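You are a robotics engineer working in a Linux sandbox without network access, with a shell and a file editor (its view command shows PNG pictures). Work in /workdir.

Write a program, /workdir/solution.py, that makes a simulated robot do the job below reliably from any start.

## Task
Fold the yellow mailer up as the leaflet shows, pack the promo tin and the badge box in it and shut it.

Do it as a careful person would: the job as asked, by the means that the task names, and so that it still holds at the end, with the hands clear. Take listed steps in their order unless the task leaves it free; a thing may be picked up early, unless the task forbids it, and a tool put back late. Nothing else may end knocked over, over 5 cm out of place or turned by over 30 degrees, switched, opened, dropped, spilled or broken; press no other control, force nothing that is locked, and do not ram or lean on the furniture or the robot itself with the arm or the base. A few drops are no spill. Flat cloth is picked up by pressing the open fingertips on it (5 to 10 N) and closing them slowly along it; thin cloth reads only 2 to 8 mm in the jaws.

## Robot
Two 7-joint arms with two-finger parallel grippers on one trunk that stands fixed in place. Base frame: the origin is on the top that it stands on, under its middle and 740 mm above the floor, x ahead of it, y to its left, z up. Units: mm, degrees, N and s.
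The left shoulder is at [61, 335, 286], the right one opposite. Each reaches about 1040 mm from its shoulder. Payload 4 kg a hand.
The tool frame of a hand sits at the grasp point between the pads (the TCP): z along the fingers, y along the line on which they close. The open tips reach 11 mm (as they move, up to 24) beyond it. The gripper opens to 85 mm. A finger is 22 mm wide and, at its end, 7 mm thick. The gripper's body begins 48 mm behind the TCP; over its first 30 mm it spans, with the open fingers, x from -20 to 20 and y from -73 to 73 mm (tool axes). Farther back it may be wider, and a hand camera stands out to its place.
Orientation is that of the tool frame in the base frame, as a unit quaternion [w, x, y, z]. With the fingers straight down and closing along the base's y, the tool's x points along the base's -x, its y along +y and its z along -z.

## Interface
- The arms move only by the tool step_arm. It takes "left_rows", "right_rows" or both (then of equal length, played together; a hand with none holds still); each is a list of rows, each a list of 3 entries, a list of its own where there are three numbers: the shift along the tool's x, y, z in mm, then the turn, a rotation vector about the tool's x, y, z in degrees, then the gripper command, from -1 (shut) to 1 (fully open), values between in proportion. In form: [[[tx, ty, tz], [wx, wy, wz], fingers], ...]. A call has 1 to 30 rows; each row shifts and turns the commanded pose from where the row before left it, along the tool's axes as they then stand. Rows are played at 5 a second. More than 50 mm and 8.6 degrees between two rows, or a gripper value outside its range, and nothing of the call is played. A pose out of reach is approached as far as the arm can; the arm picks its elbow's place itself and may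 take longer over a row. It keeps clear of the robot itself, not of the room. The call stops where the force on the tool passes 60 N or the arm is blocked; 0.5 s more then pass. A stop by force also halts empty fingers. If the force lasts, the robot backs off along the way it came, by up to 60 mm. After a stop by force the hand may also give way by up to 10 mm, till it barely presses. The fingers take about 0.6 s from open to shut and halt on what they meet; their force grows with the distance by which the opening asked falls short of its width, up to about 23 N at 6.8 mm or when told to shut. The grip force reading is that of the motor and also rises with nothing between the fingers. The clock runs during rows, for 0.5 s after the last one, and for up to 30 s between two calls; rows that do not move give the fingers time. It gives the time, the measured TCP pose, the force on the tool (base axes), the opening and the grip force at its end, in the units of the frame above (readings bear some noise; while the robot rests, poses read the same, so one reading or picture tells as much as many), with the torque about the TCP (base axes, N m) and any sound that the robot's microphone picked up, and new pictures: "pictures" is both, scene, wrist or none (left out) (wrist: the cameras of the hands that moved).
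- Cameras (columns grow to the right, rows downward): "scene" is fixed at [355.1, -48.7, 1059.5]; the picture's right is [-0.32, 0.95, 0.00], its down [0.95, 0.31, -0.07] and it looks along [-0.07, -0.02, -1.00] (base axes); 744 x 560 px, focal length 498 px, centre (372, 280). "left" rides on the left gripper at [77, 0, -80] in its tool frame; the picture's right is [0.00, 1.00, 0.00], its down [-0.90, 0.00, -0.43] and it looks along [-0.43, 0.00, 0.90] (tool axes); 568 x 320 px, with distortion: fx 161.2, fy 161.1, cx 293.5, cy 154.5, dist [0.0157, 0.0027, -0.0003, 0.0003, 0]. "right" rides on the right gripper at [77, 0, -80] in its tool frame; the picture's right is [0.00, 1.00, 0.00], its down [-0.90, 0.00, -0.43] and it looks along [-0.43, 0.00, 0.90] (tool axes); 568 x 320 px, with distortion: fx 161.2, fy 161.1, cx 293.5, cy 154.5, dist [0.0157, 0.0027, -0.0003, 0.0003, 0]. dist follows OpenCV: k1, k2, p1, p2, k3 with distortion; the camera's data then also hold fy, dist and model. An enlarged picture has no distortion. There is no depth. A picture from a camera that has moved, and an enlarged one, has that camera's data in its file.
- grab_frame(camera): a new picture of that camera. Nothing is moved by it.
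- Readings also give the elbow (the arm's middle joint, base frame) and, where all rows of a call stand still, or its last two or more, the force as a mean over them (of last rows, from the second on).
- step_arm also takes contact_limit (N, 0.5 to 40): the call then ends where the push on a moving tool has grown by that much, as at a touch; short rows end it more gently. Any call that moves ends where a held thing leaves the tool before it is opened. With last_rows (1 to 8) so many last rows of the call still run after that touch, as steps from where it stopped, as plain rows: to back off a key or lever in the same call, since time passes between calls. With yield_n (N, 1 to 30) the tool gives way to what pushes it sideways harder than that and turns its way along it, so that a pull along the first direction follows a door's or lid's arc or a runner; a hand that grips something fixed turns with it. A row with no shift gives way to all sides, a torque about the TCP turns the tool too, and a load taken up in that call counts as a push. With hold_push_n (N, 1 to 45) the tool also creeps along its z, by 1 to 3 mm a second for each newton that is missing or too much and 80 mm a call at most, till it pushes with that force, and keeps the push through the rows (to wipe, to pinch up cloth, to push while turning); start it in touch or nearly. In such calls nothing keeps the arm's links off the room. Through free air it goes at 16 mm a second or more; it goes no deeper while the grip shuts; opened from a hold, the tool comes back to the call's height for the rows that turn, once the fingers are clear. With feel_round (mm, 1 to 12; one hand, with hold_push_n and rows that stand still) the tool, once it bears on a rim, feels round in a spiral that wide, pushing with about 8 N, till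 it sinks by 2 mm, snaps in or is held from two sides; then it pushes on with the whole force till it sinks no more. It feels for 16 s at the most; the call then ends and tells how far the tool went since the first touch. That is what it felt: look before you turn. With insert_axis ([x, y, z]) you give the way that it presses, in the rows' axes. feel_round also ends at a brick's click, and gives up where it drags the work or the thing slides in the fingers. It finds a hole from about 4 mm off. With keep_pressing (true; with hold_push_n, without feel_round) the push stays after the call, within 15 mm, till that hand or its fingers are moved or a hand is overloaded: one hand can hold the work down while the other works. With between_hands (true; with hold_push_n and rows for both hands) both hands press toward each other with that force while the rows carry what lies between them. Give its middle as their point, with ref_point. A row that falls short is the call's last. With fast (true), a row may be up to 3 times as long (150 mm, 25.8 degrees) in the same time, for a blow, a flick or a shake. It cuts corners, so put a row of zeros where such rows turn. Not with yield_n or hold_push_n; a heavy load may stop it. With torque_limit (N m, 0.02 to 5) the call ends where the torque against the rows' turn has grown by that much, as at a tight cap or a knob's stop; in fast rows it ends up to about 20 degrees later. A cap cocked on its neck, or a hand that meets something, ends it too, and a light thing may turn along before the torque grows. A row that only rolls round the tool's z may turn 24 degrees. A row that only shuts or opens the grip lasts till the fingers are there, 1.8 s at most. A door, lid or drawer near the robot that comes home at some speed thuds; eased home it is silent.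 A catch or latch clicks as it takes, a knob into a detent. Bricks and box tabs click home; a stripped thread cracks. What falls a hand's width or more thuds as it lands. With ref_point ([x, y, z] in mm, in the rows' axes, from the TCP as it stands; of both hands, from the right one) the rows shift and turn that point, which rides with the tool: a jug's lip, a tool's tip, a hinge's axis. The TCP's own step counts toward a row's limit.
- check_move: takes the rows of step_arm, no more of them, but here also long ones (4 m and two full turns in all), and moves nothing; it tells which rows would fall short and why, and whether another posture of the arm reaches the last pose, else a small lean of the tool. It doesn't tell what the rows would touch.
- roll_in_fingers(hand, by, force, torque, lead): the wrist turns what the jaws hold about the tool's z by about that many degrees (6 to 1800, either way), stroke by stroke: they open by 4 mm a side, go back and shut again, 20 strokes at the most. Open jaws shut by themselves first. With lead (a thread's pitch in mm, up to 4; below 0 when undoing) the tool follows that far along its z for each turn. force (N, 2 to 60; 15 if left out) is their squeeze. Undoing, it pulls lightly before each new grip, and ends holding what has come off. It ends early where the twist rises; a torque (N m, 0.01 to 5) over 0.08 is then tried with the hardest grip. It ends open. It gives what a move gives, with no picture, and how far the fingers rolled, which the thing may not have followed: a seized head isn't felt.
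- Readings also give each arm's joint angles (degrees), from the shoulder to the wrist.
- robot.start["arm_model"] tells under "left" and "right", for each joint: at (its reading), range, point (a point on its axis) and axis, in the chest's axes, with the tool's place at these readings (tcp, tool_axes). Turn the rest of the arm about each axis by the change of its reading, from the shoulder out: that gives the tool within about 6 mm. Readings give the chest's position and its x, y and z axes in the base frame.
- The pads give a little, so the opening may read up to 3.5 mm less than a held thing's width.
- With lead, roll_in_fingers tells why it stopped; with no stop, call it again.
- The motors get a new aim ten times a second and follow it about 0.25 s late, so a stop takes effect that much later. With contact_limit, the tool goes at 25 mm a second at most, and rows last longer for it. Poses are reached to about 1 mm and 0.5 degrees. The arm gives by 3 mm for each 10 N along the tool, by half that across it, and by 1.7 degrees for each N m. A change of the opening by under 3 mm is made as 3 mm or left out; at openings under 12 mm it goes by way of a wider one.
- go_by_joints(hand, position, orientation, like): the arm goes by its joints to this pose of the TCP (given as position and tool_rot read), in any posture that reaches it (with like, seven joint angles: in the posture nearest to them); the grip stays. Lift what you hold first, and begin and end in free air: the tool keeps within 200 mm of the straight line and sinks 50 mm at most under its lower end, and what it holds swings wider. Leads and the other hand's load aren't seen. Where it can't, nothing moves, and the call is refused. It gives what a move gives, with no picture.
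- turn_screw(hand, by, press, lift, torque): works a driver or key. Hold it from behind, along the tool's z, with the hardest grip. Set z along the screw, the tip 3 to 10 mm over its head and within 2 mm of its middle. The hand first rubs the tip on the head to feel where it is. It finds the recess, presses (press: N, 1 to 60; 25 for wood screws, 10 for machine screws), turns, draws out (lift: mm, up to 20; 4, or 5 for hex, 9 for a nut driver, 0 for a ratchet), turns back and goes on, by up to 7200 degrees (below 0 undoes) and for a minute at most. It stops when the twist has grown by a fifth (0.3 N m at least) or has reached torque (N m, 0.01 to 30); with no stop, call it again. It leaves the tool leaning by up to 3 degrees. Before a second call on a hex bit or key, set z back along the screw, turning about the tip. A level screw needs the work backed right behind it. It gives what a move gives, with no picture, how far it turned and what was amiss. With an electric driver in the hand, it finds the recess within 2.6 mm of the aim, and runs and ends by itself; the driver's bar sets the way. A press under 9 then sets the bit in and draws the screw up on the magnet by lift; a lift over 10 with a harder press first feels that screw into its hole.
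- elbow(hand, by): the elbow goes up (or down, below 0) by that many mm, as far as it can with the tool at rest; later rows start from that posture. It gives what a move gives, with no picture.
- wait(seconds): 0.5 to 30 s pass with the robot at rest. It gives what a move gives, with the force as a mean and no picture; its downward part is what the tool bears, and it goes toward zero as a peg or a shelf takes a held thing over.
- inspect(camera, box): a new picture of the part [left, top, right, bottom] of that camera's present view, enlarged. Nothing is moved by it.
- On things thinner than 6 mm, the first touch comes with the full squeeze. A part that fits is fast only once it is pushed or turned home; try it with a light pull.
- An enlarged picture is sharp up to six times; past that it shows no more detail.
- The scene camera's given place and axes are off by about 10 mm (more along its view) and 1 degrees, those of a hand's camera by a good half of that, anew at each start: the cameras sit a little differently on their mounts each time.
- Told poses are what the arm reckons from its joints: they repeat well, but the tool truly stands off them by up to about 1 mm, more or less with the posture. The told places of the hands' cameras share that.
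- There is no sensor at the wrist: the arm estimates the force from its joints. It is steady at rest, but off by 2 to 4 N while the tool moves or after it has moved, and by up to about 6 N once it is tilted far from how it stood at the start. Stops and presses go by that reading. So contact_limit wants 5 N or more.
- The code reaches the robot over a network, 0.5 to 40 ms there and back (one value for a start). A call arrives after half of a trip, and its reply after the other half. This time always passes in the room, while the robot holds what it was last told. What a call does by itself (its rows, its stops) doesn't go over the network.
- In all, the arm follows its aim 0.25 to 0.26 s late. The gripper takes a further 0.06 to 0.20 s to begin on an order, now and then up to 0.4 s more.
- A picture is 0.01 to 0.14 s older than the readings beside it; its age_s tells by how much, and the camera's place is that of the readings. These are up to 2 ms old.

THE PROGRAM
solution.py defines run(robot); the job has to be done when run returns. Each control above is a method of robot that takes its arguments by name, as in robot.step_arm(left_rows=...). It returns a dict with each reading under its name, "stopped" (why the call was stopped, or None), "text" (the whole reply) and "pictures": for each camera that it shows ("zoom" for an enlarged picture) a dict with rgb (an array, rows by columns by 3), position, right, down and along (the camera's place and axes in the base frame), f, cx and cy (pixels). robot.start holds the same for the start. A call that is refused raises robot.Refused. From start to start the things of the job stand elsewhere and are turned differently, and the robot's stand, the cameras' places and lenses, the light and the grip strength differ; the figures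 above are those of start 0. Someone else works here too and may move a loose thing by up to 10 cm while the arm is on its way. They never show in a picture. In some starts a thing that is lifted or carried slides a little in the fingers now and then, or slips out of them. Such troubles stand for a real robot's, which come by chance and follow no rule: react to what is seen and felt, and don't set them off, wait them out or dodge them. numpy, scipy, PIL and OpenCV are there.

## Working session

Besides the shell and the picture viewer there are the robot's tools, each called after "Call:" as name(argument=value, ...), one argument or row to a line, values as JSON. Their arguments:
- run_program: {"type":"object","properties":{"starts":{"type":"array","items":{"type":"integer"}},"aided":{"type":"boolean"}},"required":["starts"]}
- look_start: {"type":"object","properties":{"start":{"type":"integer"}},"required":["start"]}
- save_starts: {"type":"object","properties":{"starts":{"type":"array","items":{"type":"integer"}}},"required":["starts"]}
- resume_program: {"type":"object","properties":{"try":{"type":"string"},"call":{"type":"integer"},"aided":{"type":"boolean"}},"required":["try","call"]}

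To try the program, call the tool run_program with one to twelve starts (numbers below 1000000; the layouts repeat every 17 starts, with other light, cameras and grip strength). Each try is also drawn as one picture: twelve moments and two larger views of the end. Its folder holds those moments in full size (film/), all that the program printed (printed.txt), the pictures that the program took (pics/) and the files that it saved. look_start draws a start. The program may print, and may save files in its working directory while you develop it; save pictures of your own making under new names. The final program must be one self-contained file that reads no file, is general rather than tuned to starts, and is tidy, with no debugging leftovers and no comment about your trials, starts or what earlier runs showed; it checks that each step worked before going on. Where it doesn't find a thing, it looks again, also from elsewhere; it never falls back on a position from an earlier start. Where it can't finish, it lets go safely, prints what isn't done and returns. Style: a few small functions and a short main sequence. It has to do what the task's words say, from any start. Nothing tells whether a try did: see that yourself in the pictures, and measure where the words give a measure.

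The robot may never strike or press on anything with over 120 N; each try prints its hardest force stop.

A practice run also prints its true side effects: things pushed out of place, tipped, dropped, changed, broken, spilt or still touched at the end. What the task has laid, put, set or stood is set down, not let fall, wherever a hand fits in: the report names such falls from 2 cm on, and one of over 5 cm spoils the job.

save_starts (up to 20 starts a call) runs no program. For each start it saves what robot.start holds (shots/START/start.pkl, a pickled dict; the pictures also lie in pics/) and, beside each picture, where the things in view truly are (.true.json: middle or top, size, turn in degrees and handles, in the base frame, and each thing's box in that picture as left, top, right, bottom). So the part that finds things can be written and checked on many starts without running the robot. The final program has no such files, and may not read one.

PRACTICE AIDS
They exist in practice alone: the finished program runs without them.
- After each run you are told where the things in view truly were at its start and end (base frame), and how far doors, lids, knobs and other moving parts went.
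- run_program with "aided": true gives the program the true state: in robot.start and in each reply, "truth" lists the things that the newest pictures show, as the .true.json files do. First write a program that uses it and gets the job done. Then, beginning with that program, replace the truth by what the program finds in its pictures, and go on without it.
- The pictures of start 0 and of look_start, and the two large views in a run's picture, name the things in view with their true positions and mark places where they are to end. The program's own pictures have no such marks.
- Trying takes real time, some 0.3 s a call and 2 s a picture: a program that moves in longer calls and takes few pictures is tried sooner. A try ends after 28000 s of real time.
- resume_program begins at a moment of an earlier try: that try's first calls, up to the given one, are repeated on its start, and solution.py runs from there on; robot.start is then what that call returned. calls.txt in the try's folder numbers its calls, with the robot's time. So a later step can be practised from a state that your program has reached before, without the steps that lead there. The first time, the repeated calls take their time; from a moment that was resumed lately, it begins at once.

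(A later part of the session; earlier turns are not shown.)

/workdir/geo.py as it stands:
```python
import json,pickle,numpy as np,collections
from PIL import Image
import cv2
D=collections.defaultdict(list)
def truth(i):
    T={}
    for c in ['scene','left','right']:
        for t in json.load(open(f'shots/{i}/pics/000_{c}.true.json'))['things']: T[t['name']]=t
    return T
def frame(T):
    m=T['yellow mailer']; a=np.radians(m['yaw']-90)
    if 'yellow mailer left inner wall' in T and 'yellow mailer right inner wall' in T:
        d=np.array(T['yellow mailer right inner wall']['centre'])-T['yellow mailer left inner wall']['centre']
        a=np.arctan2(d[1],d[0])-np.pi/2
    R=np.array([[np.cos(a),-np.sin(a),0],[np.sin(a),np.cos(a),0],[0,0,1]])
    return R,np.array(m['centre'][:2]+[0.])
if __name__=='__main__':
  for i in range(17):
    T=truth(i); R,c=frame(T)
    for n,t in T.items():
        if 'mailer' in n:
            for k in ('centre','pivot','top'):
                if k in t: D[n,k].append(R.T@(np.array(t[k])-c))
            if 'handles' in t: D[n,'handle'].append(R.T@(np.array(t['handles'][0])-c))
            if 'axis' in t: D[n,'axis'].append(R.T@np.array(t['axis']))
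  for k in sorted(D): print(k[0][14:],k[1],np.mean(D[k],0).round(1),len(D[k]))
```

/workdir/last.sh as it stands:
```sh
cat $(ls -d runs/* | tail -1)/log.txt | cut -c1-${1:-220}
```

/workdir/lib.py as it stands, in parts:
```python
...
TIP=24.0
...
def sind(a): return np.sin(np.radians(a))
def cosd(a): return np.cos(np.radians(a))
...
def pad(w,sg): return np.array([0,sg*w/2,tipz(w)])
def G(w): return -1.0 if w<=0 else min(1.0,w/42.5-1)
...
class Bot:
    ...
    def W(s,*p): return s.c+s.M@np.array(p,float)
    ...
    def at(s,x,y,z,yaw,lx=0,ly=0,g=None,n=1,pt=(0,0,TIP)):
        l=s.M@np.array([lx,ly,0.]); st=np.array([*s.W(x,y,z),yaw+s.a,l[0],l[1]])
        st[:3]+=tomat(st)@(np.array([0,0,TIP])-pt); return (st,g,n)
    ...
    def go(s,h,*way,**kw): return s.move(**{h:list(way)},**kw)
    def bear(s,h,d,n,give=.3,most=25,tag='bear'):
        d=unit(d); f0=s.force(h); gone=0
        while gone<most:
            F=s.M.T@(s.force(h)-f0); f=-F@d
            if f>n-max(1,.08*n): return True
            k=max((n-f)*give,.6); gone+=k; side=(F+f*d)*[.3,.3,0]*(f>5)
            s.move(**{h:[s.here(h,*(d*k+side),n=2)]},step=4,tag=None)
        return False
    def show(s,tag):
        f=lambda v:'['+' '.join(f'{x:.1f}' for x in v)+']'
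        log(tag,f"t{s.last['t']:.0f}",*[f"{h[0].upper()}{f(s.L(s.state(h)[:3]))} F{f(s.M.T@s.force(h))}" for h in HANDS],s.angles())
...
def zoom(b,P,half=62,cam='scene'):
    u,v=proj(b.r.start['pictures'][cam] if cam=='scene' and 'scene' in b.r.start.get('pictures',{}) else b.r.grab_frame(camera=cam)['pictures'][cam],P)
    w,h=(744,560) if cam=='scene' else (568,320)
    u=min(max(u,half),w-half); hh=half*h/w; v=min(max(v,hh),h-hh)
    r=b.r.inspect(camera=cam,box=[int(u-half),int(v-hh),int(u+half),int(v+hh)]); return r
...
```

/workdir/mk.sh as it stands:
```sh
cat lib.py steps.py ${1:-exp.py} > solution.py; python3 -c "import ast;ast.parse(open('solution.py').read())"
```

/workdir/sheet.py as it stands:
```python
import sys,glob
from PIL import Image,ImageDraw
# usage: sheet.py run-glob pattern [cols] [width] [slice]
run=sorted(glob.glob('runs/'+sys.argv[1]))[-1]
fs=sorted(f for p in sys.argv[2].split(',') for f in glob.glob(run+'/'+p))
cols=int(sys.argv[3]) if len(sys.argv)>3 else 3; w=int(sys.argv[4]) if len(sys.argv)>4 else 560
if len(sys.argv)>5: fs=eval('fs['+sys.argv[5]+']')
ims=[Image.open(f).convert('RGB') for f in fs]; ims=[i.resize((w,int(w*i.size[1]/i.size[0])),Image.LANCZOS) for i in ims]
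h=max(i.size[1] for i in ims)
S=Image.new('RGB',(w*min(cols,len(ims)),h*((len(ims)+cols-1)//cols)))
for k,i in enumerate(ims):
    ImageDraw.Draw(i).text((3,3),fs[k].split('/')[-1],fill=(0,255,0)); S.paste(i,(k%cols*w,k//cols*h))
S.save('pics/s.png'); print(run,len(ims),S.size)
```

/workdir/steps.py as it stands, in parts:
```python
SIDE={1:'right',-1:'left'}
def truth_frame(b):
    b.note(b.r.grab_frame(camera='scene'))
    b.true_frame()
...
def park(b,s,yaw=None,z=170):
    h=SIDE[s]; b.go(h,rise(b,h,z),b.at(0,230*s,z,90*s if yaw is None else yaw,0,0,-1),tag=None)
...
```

View /workdir/pics/s.png

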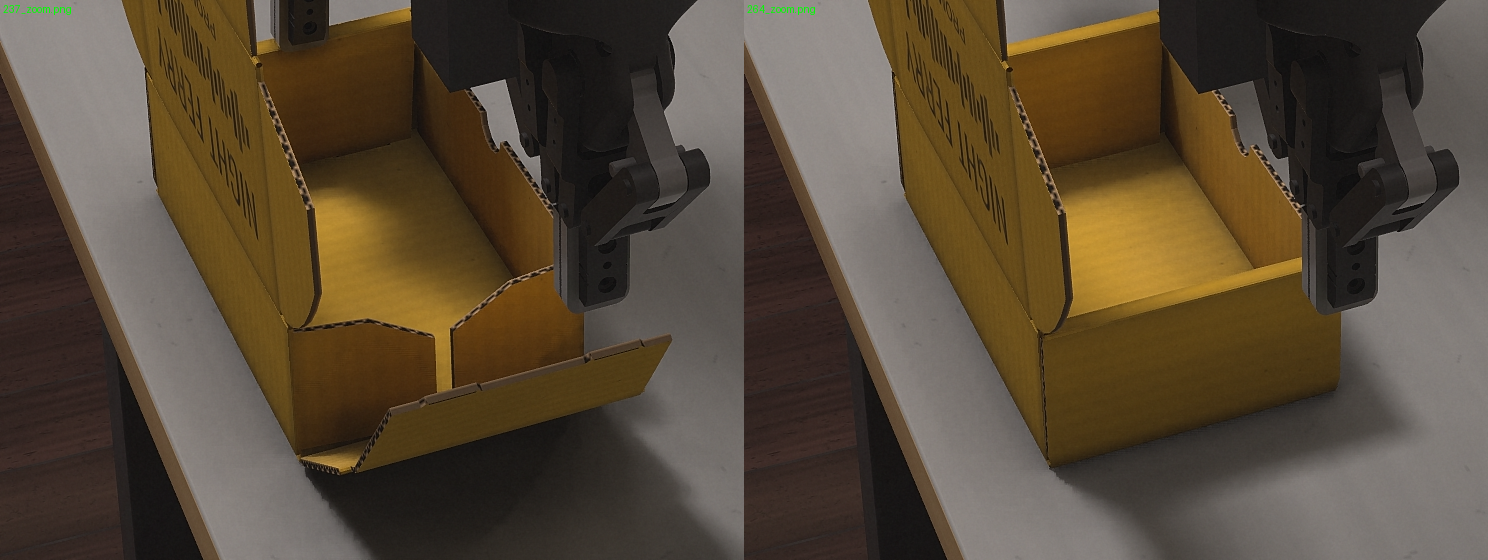

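```bash
cd /workdir
cp steps.py steps_v1.py; tail -3 runs/032_start3/calls.txt; python3 - <<'E'
import json,glob
f=sorted(glob.glob('runs/032_start3/pics/*scene.json'))[-1]; print(open(f).read()[:600])
from geo import *
for i in range(17):
    T=truth(i)
    T={t['name']:t for t in T} if isinstance(T,list) else T
    print(i,[(n,[round(x) for x in T[n]['centre']],round(T[n]['yaw']),[round(x) for x in T[n]['size']]) for n in T if n in('promo tin','badge box','yellow mailer')])
E
```

```text
215 419.5 s grab_frame
216 419.5 s inspect
217 419.5 s grab_frame
{"position": [610.3, 928.5, 821.2], "right": [-0.9341, 0.357, 0.0], "down": [0.1951, 0.5104, -0.8375], "along": [-0.299, -0.7823, -0.5464], "f": 769.3, "cx": 372.0, "cy": 280.0, "age_s": 0.078}
0 [('yellow mailer', [261, -49, 2], 74, [186, 118, 3]), ('promo tin', [220, 252, 10], -65, [46, 96, 19]), ('badge box', [319, -318, 10], 88, [50, 64, 20])]
1 [('yellow mailer', [256, -76, 2], 85, [186, 118, 3]), ('promo tin', [302, 264, 10], -86, [46, 96, 19]), ('badge box', [233, -392, 10], -118, [50, 64, 20])]
2 [('yellow mailer', [219, -54, 2], 86, [186, 118, 3]), ('promo tin', [182, 254, 10], -111, [46, 96, 19]), ('badge box', [271, -344, 10], -126, [50, 64, 20])]
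3 [('yellow mailer', [228, -77, 2], 103, [186, 118, 3]), ('promo tin', [152, 239, 10], -137, [46, 96, 19]), ('badge box', [205, -372, 10], -47, [50, 64, 20])]
4 [('yellow mailer', [285, -117, 2], 117, [186, 118, 3]), ('promo tin', [145, 207, 10], -63, [46, 96, 19]), ('badge box', [228, -387, 10], -40, [50, 64, 20])]
5 [('yellow mailer', [248, -22, 2], 120, [186, 118, 3]), ('promo tin', [170, 276, 10], 146, [46, 96, 19]), ('badge box', [253, -335, 10], -91, [50, 64, 20])]
6 [('yellow mailer', [228, -3, 2], 60, [186, 118, 3]), ('promo tin', [242, 349, 10], 56, [46, 96, 19]), ('badge box', [252, -270, 10], -103, [50, 64, 20])]
7 [('yellow mailer', [266, -89, 2], 76, [186, 118, 3]), ('promo tin', [197, 239, 10], -144, [46, 96, 19]), ('badge box', [243, -353, 10], -19, [50, 64, 20])]
8 [('yellow mailer', [293, -102, 2], 115, [186, 118, 3]), ('promo tin', [41, 164, 10], 179, [46, 96, 19]), ('badge box', [287, -382, 10], 43, [50, 64, 20])]
9 [('yellow mailer', [297, -85, 2], 108, [186, 118, 3]), ('promo tin', [273, 237, 10], 92, [46, 96, 19]), ('badge box', [195, -328, 10], -4, [50, 64, 20])]
10 [('yellow mailer', [258, -135, 2], 67, [186, 118, 3]), ('promo tin', [160, 232, 10], -93, [46, 96, 19]), ('badge box', [317, -385, 10], 14, [50, 64, 20])]
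11 [('yellow mailer', [212, -87, 2], 120, [186, 118, 3]), ('promo tin', [250, 265, 10], 152, [46, 96, 19]), ('badge box', [204, -335, 10], -37, [50, 64, 20])]
12 [('yellow mailer', [269, -74, 2], 109, [186, 118, 3]), ('promo tin', [254, 222, 10], 139, [46, 96, 19]), ('badge box', [270, -393, 10], -25, [50, 64, 20])]
13 [('yellow mailer', [236, -40, 2], 53, [186, 118, 3]), ('promo tin', [274, 258, 10], -28, [46, 96, 19]), ('badge box', [259, -360, 10], 158, [50, 64, 20])]
14 [('yellow mailer', [249, -79, 2], 101, [186, 118, 3]), ('promo tin', [283, 221, 10], 76, [46, 96, 19]), ('badge box', [229, -380, 10], -125, [50, 64, 20])]
15 [('yellow mailer', [190, -41, 2], 70, [186, 118, 3]), ('promo tin', [229, 286, 10], 167, [46, 96, 19]), ('badge box', [256, -267, 10], 95, [50, 64, 20])]
16 [('yellow mailer', [259, -62, 2], 126, [186, 118, 3]), ('promo tin', [272, 308, 10], 71, [46, 96, 19]), ('badge box', [172, -359, 10], 147, [50, 64, 20])]
```

```bash
cd /workdir
cat >> steps.py <<'E'
def stand(b,s,X=25,Y=89.5,lean=(5,10),n=25):
    h=SIDE[s]; P=lambda z,k=1:b.at(X,Y*s,z,0,lean[0],lean[1]*s,-1,k)
    b.go(h,b.at(40,200*s,170,0,0,0,-1),P(130),P(85),P(73,2),tag='to stand'); b.bear(h,(0,0,-1),n); b.show('stand')
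def tuck(b,s,top=115):
    h=SIDE[s]
    def P(t,y=50,g=None,n=1): return b.at(-59+42*sind(t),y*s,179.5+42*cosd(t),(t-90)*s,0,90*s,g,n)
    b.go(h,b.at(0,240*s,220,-90*s,0,0,G(30)),P(0,170),P(0,110),P(0),tag='to tuck')
    b.go(h,P(0,g=-1,n=5),tag='grip')
    for T in (range(5,31,5),range(35,top+1,5),range(top-5,59,-5)): b.go(h,*[P(t) for t in T],tag='tuck')
    b.go(h,P(60,g=G(24),n=4),P(60,160),tag='off')
def wing(b,s,each=True):
    h=SIDE[s]; P=lambda x,y,w=0,n=1:b.at(x,y*s,122,-90*s,0,80*s,G(w),n,pad(w,-s) if w else (0,0,TIP))
    way=[(-62,118),(-45,116),(-28,108),(-18,95),(-14,78),(-18,62),(-27,52)]
    b.go(h,P(-75,175),P(-75,120),tag='to wing')
    for p in way: b.go(h,P(*p),step=8,tag=f'wing {p}')
    b.go(h,P(-15,75),P(-15,120),tag='back')
    way=[(-17,115,50),(-17,85,48),(-20,65,42),(-30,50,32),(-42,44,20),(-50,42,12),(-56,42,6)]
    for p in way: b.go(h,P(*p,2),step=8,tag=f'wing {p}')
    b.go(h,b.at(-57.5,42*s,122,-90*s,0,80*s,-1,5),tag='pinch')
    b.go(h,*[P(*p,2) for p in way[-3::-1]],P(-17,170,50),step=15,tag='off')
def shut(b,s):
    h=SIDE[s]; P=lambda x,z,w,n=1:b.at(x,25*s,z,90*s,0,0,G(w),n,pad(w,-s))
    def Lid(a,u): return P(-59+u*sind(a)-1.5*cosd(a),64.5+u*cosd(a)+1.5*sind(a),85)
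    b.go(h,b.at(0,220*s,260,90*s,0,0,1),P(-72,260,85),P(-72,163,85),tag='over lid')
    for A in (range(0,21,5),range(25,36,5),range(40,56,5)): b.go(h,*[Lid(a,np.interp(a,[0,55],[98,90])) for a in A],step=10,tag='lid')
    for x,z,w in ((5,111,60),(-7,103,57),(-15,97,56),(-11,93,54),(-7,88,55),(-2,82,60),(10,80,70),(20,72,70),(22,66,70),(22,64,70),(22,62,70)): b.go(h,P(x,z,w,2),step=5,tag=f'shut {x} {z} {w}')
E
cat > exp.py <<'E'
def run(robot):
    b=Bot(robot); s=1; truth_frame(b); h=SIDE[s]
    stand(b,-s); tuck(b,s); wing(b,s); zoom(b,b.W(0,0,100),120)
    stand(b,s,56,87,(8,30)); park(b,-s,-90*-s); wing(b,-s); zoom(b,b.W(0,0,100),120); shut(b,-s); park(b,-s); park(b,s,0); zoom(b,b.W(0,0,60),120); truth_frame(b); b.show('end')
E
sh mk.sh
```

```text
(no output)
```

Call:
resume_program(
  try="032_start3",
  call=217,
  aided=true,
)

```text
start 3: the program ran to its end; ended at 541 s after 76 calls; force stops 0; side effects: none; picture: runs/033_start3/film.png
truly, at the start (base frame, mm): yellow mailer middle [228.0, -77.0, 2.0], turned 103.0 degrees; promo tin middle [152.0, 239.0, 10.0], turned -137.0 degrees; yellow mailer inside top [224.0, -78.0, 3.0], turned 103.0 degrees; badge box middle [205.0, -372.0, 10.0], turned -47.0 degrees; yellow mailer right front ear middle [288.0, 57.0, 2.0], turned to -0.0 degrees (shut 90.0, open 0.0); yellow mailer front wall middle [316.0, -56.0, 2.0], turned to 0.0 degrees (shut 90.0, open 0.0); yellow mailer left front ear middle [342.0, -169.0, 2.0], turned to -0.0 degrees (shut 90.0, open 0.0); yellow mailer right outer wall middle [199.0, 45.0, 2.0], turned to -0.0 degrees (shut 90.0, open 0.0); yellow mailer right wall top middle [191.0, 79.0, 2.0], turned to 0.0 degrees (shut 90.0, open 0.0);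 yellow mailer right inner wall middle [183.0, 112.0, 2.0], turned to 0.0 degrees (shut 90.0, open 0.0); yellow mailer left inner wall middle [273.0, -266.0, 2.0], turned to 0.0 degrees (shut 90.0, open 0.0); yellow mailer left outer wall middle [257.0, -198.0, 2.0], turned to -0.0 degrees (shut 90.0, open 0.0); yellow mailer left wall top middle [265.0, -232.0, 2.0], turned to 0.0 degrees (shut 90.0, open 0.0); yellow mailer right back ear middle [114.0, 15.0, 2.0], turned to 0.0 degrees (shut 90.0, open 0.0); yellow mailer back wall middle [140.0, -98.0, 2.0], turned to -0.0 degrees (shut 90.0, open 0.0)
truly, at the end (base frame, mm): yellow mailer middle [340.0, -84.0, 2.0], turned -108.0 degrees; promo tin middle [152.0, 239.0, 10.0], turned -137.0 degrees; yellow mailer inside top [344.0, -85.0, 3.0], turned -108.0 degrees; badge box middle [205.0, -372.0, 10.0], turned -47.0 degrees; yellow mailer right lid wing middle [343.0, -168.0, 119.0], turned to 97.3 degrees (shut 90.0, open 0.0); yellow mailer right wall top middle [312.0, -169.0, 64.0], turned to 94.9 degrees (shut 90.0, open 0.0); yellow mailer right back ear middle [343.0, -180.0, 32.0], turned to 89.5 degrees (shut 90.0, open 0.0); yellow mailer right outer wall middle [311.0, -172.0, 33.0], turned to 89.6 degrees (shut 90.0, open 0.0); yellow mailer right inner wall middle [313.0, -166.0, 33.0], turned to 85.3 degrees (shut 90.0, open 0.0); yellow mailer tuck flap middle [357.0, -89.0, 185.0], turned to 68.1 degrees (shut 90.0, open 0.0); yellow mailer left lid wing middle [397.0, -7.0, 119.0], turned to 69.5 degrees (shut 90.0, open 0.0); yellow mailer right front ear middle [281.0, -159.0, 32.0], turned to 89.5 degrees (shut 90.0, open 0.0); yellow mailer lid middle [390.0, -100.0, 122.0], turned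 to 8.1 degrees (shut 90.0, open 0.0); yellow mailer left wall top middle [368.0, 2.0, 64.0], turned to 93.0 degrees (shut 90.0, open 0.0); yellow mailer left front ear middle [337.0, 12.0, 32.0], turned to 89.5 degrees (shut 90.0, open 0.0); yellow mailer left outer wall middle [369.0, 5.0, 33.0], turned to 89.6 degrees (shut 90.0, open 0.0)
truly, parts that move: yellow mailer right front ear turns from 90 (shut) to 0 (open) degrees: -0 at the start, -0 to 90 on the way, 89.5 at the end; yellow mailer front wall turns from 90 (shut) to 0 (open) degrees: 0 at the start, 0 to 91.1 on the way, 90.3 at the end; yellow mailer left front ear turns from 90 (shut) to 0 (open) degrees: -0 at the start, -0 to 91.5 on the way, 89.5 at the end; yellow mailer right outer wall turns from 90 (shut) to 0 (open) degrees: -0 at the start, -0 to 90.4 on the way, 89.6 at the end; yellow mailer right wall top turns from 90 (shut) to 0 (open) degrees: 0 at the start, 0 to 94.9 on the way, 94.9 at the end; yellow mailer right inner wall turns from 90 (shut) to 0 (open) degrees: 0 at the start, 0 to 102.1 on the way, 85.3 at the end; yellow mailer left inner wall turns from 90 (shut) to 0 (open) degrees: 0 at the start, 0 to 108.3 on the way, 86.4 at the end; yellow mailer left outer wall turns from 90 (shut) to 0 (open) degrees: -0 at the start, -0 to 90.4 on the way, 89.6 at the end
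```

```bash
cd /workdir; cat > brief.sh <<'E'
sh last.sh 400 | sed -E 's/ ([lr][bf]e|[lr]ow|[lr]iw|[lr]wt|[fb]w)=(8[5-9]|9[0-5])\b//g'
E
sh brief.sh; rm -f pics/s.png; python3 sheet.py '*' 'pics/*zoom.png' 3 560
```

```text
to stand t422 L[25.5 -89.4 73.2] F[-0.8 -0.4 1.5]   llw=-1 lid=-1 rlw=-1 tf=1 M[0,0,2|0|0]
stand t426 L[25.3 -87.6 66.1] F[-0.1 -2.7 25.2] R[-1.7 232.8 162.7] F[-0.5 -1.3 -0.7] llw=-1 lid=-1 rlw=-1 tf=1 M[-1,0,2|0|0]
to tuck t434 ([-0.3 -2.6 25.1]) R[-59.0 49.4 221.7] F[-1.5 3.0 -1.5] w30.0   llw=-1 lid=-1 rlw=-1 tf=1 M[-1,0,2|0|0]
grip t436 ([-0.4 -2.8 25.3]) R[-59.0 50.2 221.9] F[-1.3 2.4 -1.5] w3.1   llw=-1 lid=1 rlw=-1 tf=-1 M[-1,0,2|0|0]
tuck t437 ([-0.4 -2.4 24.9]) R[-37.5 50.2 216.9] F[-0.5 2.7 0.6] w3.1   llw=-1 lid=2 rlw=-1 tf=27 M[-1,0,2|0|0]
tuck t441 ([-0.6 -2.5 24.8]) R[-21.0 50.2 161.9] F[-0.5 4.2 -0.4] w2.7   llw=-1 lid=1 rlw=-1 tf=114 M[-1,0,2|0|0]
tuck t444 ([-0.6 -2.5 24.9]) R[-23.7 49.9 201.1] F[-0.3 4.2 -0.1] w3.1   llw=-1 lid=1 rlw=-1 tf=60 M[-1,0,2|0|0]
off t446 ([-0.5 -2.4 24.9]) R[-23.3 160.3 200.5] F[-0.9 0.7 -1.8] w24.2   llw=-1 lid=1 rlw=-1 tf=57 M[-1,0,2|0|0]
to wing t450 ([-0.6 -2.3 24.6]) R[-74.9 119.5 122.0] F[-1.9 1.9 -2.5]   llw=-1 lid=1 rlw=1 M[-1,0,2|0|0]
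wing (-62, 118) t450 ([-0.9 -2.4 24.8]) R[-62.7 118.6 122.1] F[-3.4 3.7 -1.9]   llw=-1 lid=4 rlw=10 M[-1,0,2|0|0]
wing (-45, 116) t452 ([-0.8 -2.6 24.7]) R[-45.8 116.1 121.3] F[-4.7 3.4 -1.9]   llw=-1 lid=6 rlw=21 M[1,1,2|-1|0]
wing (-28, 108) t453 ([-0.8 -3.2 25.0]) R[-28.5 107.9 121.3] F[-4.9 4.3 -2.6]   llw=-1 lid=6 rlw=42 M[2,2,3|-2|1]
wing (-18, 95) t454 ([-1.0 -4.4 25.4]) R[-18.1 95.4 122.2] F[-3.2 4.0 -1.7]   llw=-1 lid=7 rlw=67 M[3,2,4|-2|2]
wing (-14, 78) t455 ([-0.6 -4.3 25.7]) R[-14.1 78.2 122.2] F[-2.7 4.2 -3.1]   llw=-1 lid=6 rlw=101 M[3,2,5|-2|2]
wing (-18, 62) t456 ([-0.4 -2.9 25.3]) R[-18.3 62.0 122.4] F[-0.8 3.9 -1.4]   llw=-1 rlw=128 M[3,2,4|-2|2]
wing (-27, 52) t457 ([-0.6 -2.6 24.8]) R[-26.9 51.8 122.6] F[-0.4 4.6 -2.4]   llw=-1 lid=-3 rlw=144 tf=57 M[2,2,4|-2|2]
back t458 ([0.2 -0.2 23.0]) R[-15.4 120.0 122.5] F[-1.1 1.9 -2.0]   llw=-1 lid=-1 rlw=72 M[2,2,2|-2|0]
wing (-17, 115, 50) t459 ([0.2 -0.1 22.9]) R[-41.9 110.9 121.4] F[-0.8 2.0 -2.8] w49.5   llw=-1 lid=-1 rlw=72 M[2,2,2|-2|0]
wing (-17, 85, 48) t461 ([-0.3 -0.8 22.9]) R[-40.9 82.0 121.3] F[-1.1 4.3 -1.3] w49.9   llw=-1 lid=-1 rlw=93 M[2,2,2|-2|0]
wing (-20, 65, 42) t462 ([-0.0 -1.1 23.4]) R[-41.4 62.5 121.6] F[-1.1 2.6 -1.4] w42.1   llw=-1 rlw=121 tf=57 M[2,2,3|-2|1]
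wing (-30, 50, 32) t463 ([0.0 -2.0 23.7]) R[-46.2 48.9 121.9] F[-1.0 3.7 -2.5] w32.0   llw=-1 lid=-2 rlw=142 tf=57 M[2,2,3|-2|1]
wing (-42, 44, 20) t464 ([0.0 -1.9 23.5]) R[-52.0 43.6 122.4] F[-1.0 2.0 -3.5] w18.7   llw=-1 lid=-2 rlw=159 tf=57 M[2,2,3|-2|1]
wing (-50, 42, 12) t465 ([-0.0 -0.9 23.4]) R[-56.0 42.0 122.4] F[-0.4 2.2 -2.6] w12.9   llw=-1 lid=-2 rlw=169 tf=57 M[2,2,2|-2|0]
wing (-56, 42, 6) t466 ([-0.2 -0.7 23.1]) R[-58.3 41.1 122.1] F[1.7 1.1 -2.1] w9.4   llw=-1 lid=-1 rlw=172 tf=57 M[0,2,2|-1|0]
pinch t467 ([-0.2 -0.4 23.1]) R[-58.0 41.6 121.4] F[0.1 -0.1 -2.0] w9.0   llw=-1 rlw=172 tf=57 M[0,2,2|-1|0]
off t471 ([-0.6 -0.1 22.9]) R[-42.0 166.3 122.4] F[-2.1 0.7 -1.7] w51.1   llw=-1 lid=-1 rlw=98 M[0,2,2|-1|0]
to stand t477 ([-0.7 -0.1 22.9]) R[55.9 86.4 73.1] F[-0.4 0.1 0.4]   llw=-1 rlw=98 M[0,2,2|-1|0]
stand t480 L[24.4 -86.6 66.2] F[-0.8 0.0 22.8] R[55.4 85.7 67.1] F[1.1 3.1 26.1] llw=-1 rlw=98 M[0,2,2|-1|0]
to wing t488 L[-76.7 -121.0 121.9] F[-0.8 -5.3 0.3] ([-0.0 2.0 25.2])   llw=8 rlw=98 M[-5,5,2|-4|0]
wing (-62, 118) t489 L[-63.6 -118.1 122.1] F[-2.4 -4.3 -1.0] ([-0.1 2.7 25.7])   llw=21 rlw=98 M[-5,5,2|-5|0]
wing (-45, 116) t490 L[-45.6 -115.4 122.1] F[-1.2 -3.2 -2.5] ([-0.5 3.4 25.5])   llw=33 rlw=98 M[-4,4,3|-4|1]
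wing (-28, 108) t491 L[-28.5 -107.8 122.1] F[-2.2 -3.9 -3.0] ([0.1 3.5 25.1])   llw=50 rlw=98 M[-2,3,3|-2|1]
wing (-18, 95) t492 L[-18.7 -94.8 122.5] F[-1.9 -3.8 -0.8] ([0.4 3.7 25.2])   llw=71 rlw=98 M[-1,2,3|-2|1]
wing (-14, 78) t494 L[-14.4 -77.4 122.2] F[-0.6 -4.4 -1.3] ([0.5 3.1 25.1])   llw=95 rlw=98 M[-1,2,3|-2|1]
wing (-18, 62) t495 L[-18.0 -61.2 122.7] F[-0.7 -3.2 -0.9] ([0.6 2.6 24.8])   llw=118 lid=2 rlw=98 M[-1,2,2|-2|1]
wing (-27, 52) t496 L[-26.6 -51.2 122.4] F[0.4 -3.2 -0.9] ([1.4 1.1 24.7])   llw=135 rlw=98 tf=57 M[-2,2,2|-2|0]
back t497 L[-15.6 -119.9 122.1] F[0.5 -0.7 -1.9] ([1.2 1.2 24.6])   llw=67 rlw=98 M[-2,2,2|-2|0]
wing (-17, 115, 50) t498 L[-42.3 -110.8 121.5] F[1.0 -1.7 -1.6] w49.9 ([1.3 1.0 24.8])   llw=67 rlw=98 M[-2,2,2|-2|0]
wing (-17, 85, 48) t500 L[-40.8 -81.7 122.1] F[1.5 -2.0 -1.0] w47.2 ([1.0 1.0 25.1])   llw=85 lid=-3 rlw=98 M[-2,2,2|-2|0]
wing (-20, 65, 42) t501 L[-43.4 -63.7 121.9] F[-2.4 -5.7 -0.3] w42.9 ([0.4 3.6 25.5])   llw=102 lid=3 rlw=98 M[-11,8,3|-8|1]
wing (-30, 50, 32) t502 L[-47.3 -49.1 121.0] F[0.0 -4.5 -1.6] w32.0 ([-0.4 4.2 25.5])   llw=126 rlw=98 M[-15,13,3|-11|1]
wing (-42, 44, 20) t503 L[-52.0 -43.6 122.6] F[0.5 -4.3 -1.2] w19.9 ([-0.6 3.2 24.9])   llw=132 lid=-3 rlw=98 M[-15,13,2|-11|0]
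wing (-50, 42, 12) t504 L[-55.7 -41.6 122.6] F[2.0 -2.5 -0.6] w12.1 ([-0.5 3.0 24.8])   llw=133 lid=-4 rlw=98 M[-16,13,2|-12|0]
wing (-56, 42, 6) t505 L[-58.3 -41.3 122.5] F[0.5 -2.7 -1.0] w5.5 ([-0.5 3.0 24.9])   llw=132 lid=-4 rlw=98 tf=57 M[-16,13,2|-12|0]
pinch t506 L[-58.1 -41.2 122.6] F[-0.1 -2.7 -2.3] ([-0.5 2.9 24.9])   llw=129 lid=-2 rlw=98 tf=57 M[-16,13,2|-12|0]
off t510 L[-42.8 -166.7 122.1] F[-0.3 -0.8 -0.9] w50.7 ([-0.6 2.7 24.7])   llw=74 lid=-1 rlw=98 M[-16,13,2|-12|0]
over lid t520 L[-31.8 -24.7 157.7] F[-2.1 -5.8 16.9] w85.0 ([-0.7 2.5 24.6])   llw=74 lid=4 rlw=98 tf=108 M[-16,13,2|-12|0]
lid t521 L[13.4 -25.5 146.3] F[-1.1 -4.9 12.4] w85.0 ([-0.7 2.3 24.2])   llw=74 lid=23 rlw=98 tf=97 M[-16,13,2|-12|0]
lid t522 L[36.5 -24.3 129.4] F[-0.6 0.2 3.6] w86.6 ([-0.7 2.5 24.6])   llw=73 lid=22 rlw=97 tf=110 M[-16,13,2|-12|0]
lid t524 L[56.9 -25.1 104.0] F[-0.9 -0.2 1.6] w85.0 ([-1.3 2.8 24.9])   llw=73 lid=10 rlw=97 tf=100 M[-16,13,2|-12|0]
shut 5 111 60 t525 L[34.8 -24.2 106.6] F[1.2 0.7 2.4] w60.1 ([-0.7 2.4 24.4])   llw=73 lid=7 rlw=97 tf=110 M[-16,13,2|-12|0]
shut -7 103 57 t527 L[22.9 -22.7 104.0] F[4.4 1.6 10.6] w56.9 ([-0.8 2.3 24.2])   llw=73 lid=8 rlw=97 tf=116 M[-16,13,2|-12|0]
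shut -15 97 56 t528 L[14.2 -20.8 102.8] F[10.9 -1.4 19.5] w56.6 ([-2.5 -1.2 22.7])   llw=73 lid=9 rlw=97 tf=116 M[-21,13,2|-14|0]
shut -11 93 54 t529 L[18.5 -22.1 99.4] F[11.2 -2.0 21.6] w52.6 ([-2.9 -0.8 22.6])   llw=73 lid=13 rlw=97 tf=116 M[-21,13,2|-14|0]
shut -7 88 55 t530 L[23.1 -21.6 91.8] F[9.5 0.6 15.5] w55.4 ([-5.3 -1.3 21.8])   llw=73 lid=20 rlw=97 tf=116 M[-26,16,2|-18|0]
shut -2 82 60 t531 L[31.1 -22.7 84.8] F[10.5 -4.7 17.4] w59.7 ([-5.3 -0.7 22.3])   llw=73 lid=25 rlw=97 tf=116 M[-26,17,2|-18|0]
shut 10 80 70 t532 L[43.8 -24.8 74.6] F[0.1 -0.2 5.0] w70.6 ([-6.2 -0.7 23.0])   llw=70 lid=26 rlw=97 tf=116 M[-29,19,2|-20|0]
shut 20 72 70 t533 L[54.6 -24.8 63.6] F[-1.5 0.2 1.1] w69.4 ([-5.6 1.1 22.9])   llw=70 lid=8 rlw=97 M[-30,19,3|-20|1]
shut 22 66 70 t534 L[56.9 -24.2 57.9] F[-0.3 -1.2 2.2] w69.8 ([-5.2 0.7 23.8])   lid=8 rlw=97 tf=68 M[-29,19,2|-20|1]
shut 22 64 70 t535 L[56.9 -24.7 56.4] F[-0.9 -1.0 4.3] w69.8 ([-5.6 -1.0 21.8])   lid=8 rlw=97 tf=68 M[-29,19,2|-20|0]
shut 22 62 70 t536 L[56.6 -24.7 55.9] F[-0.9 -1.1 6.2] w70.6 ([-5.6 -1.1 21.9])   lid=8 rlw=97 tf=68 M[-29,19,2|-20|0]
end t541 L[109.6 -229.5 170.1] F[-0.6 -0.6 -0.1] R[-46.6 201.8 171.0] F[-0.4 -1.1 -0.8] llw=70 lid=8 rlw=97 tf=68 M[0,0,2|0|0]
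runs/033_start3 3 (1680, 421)
```

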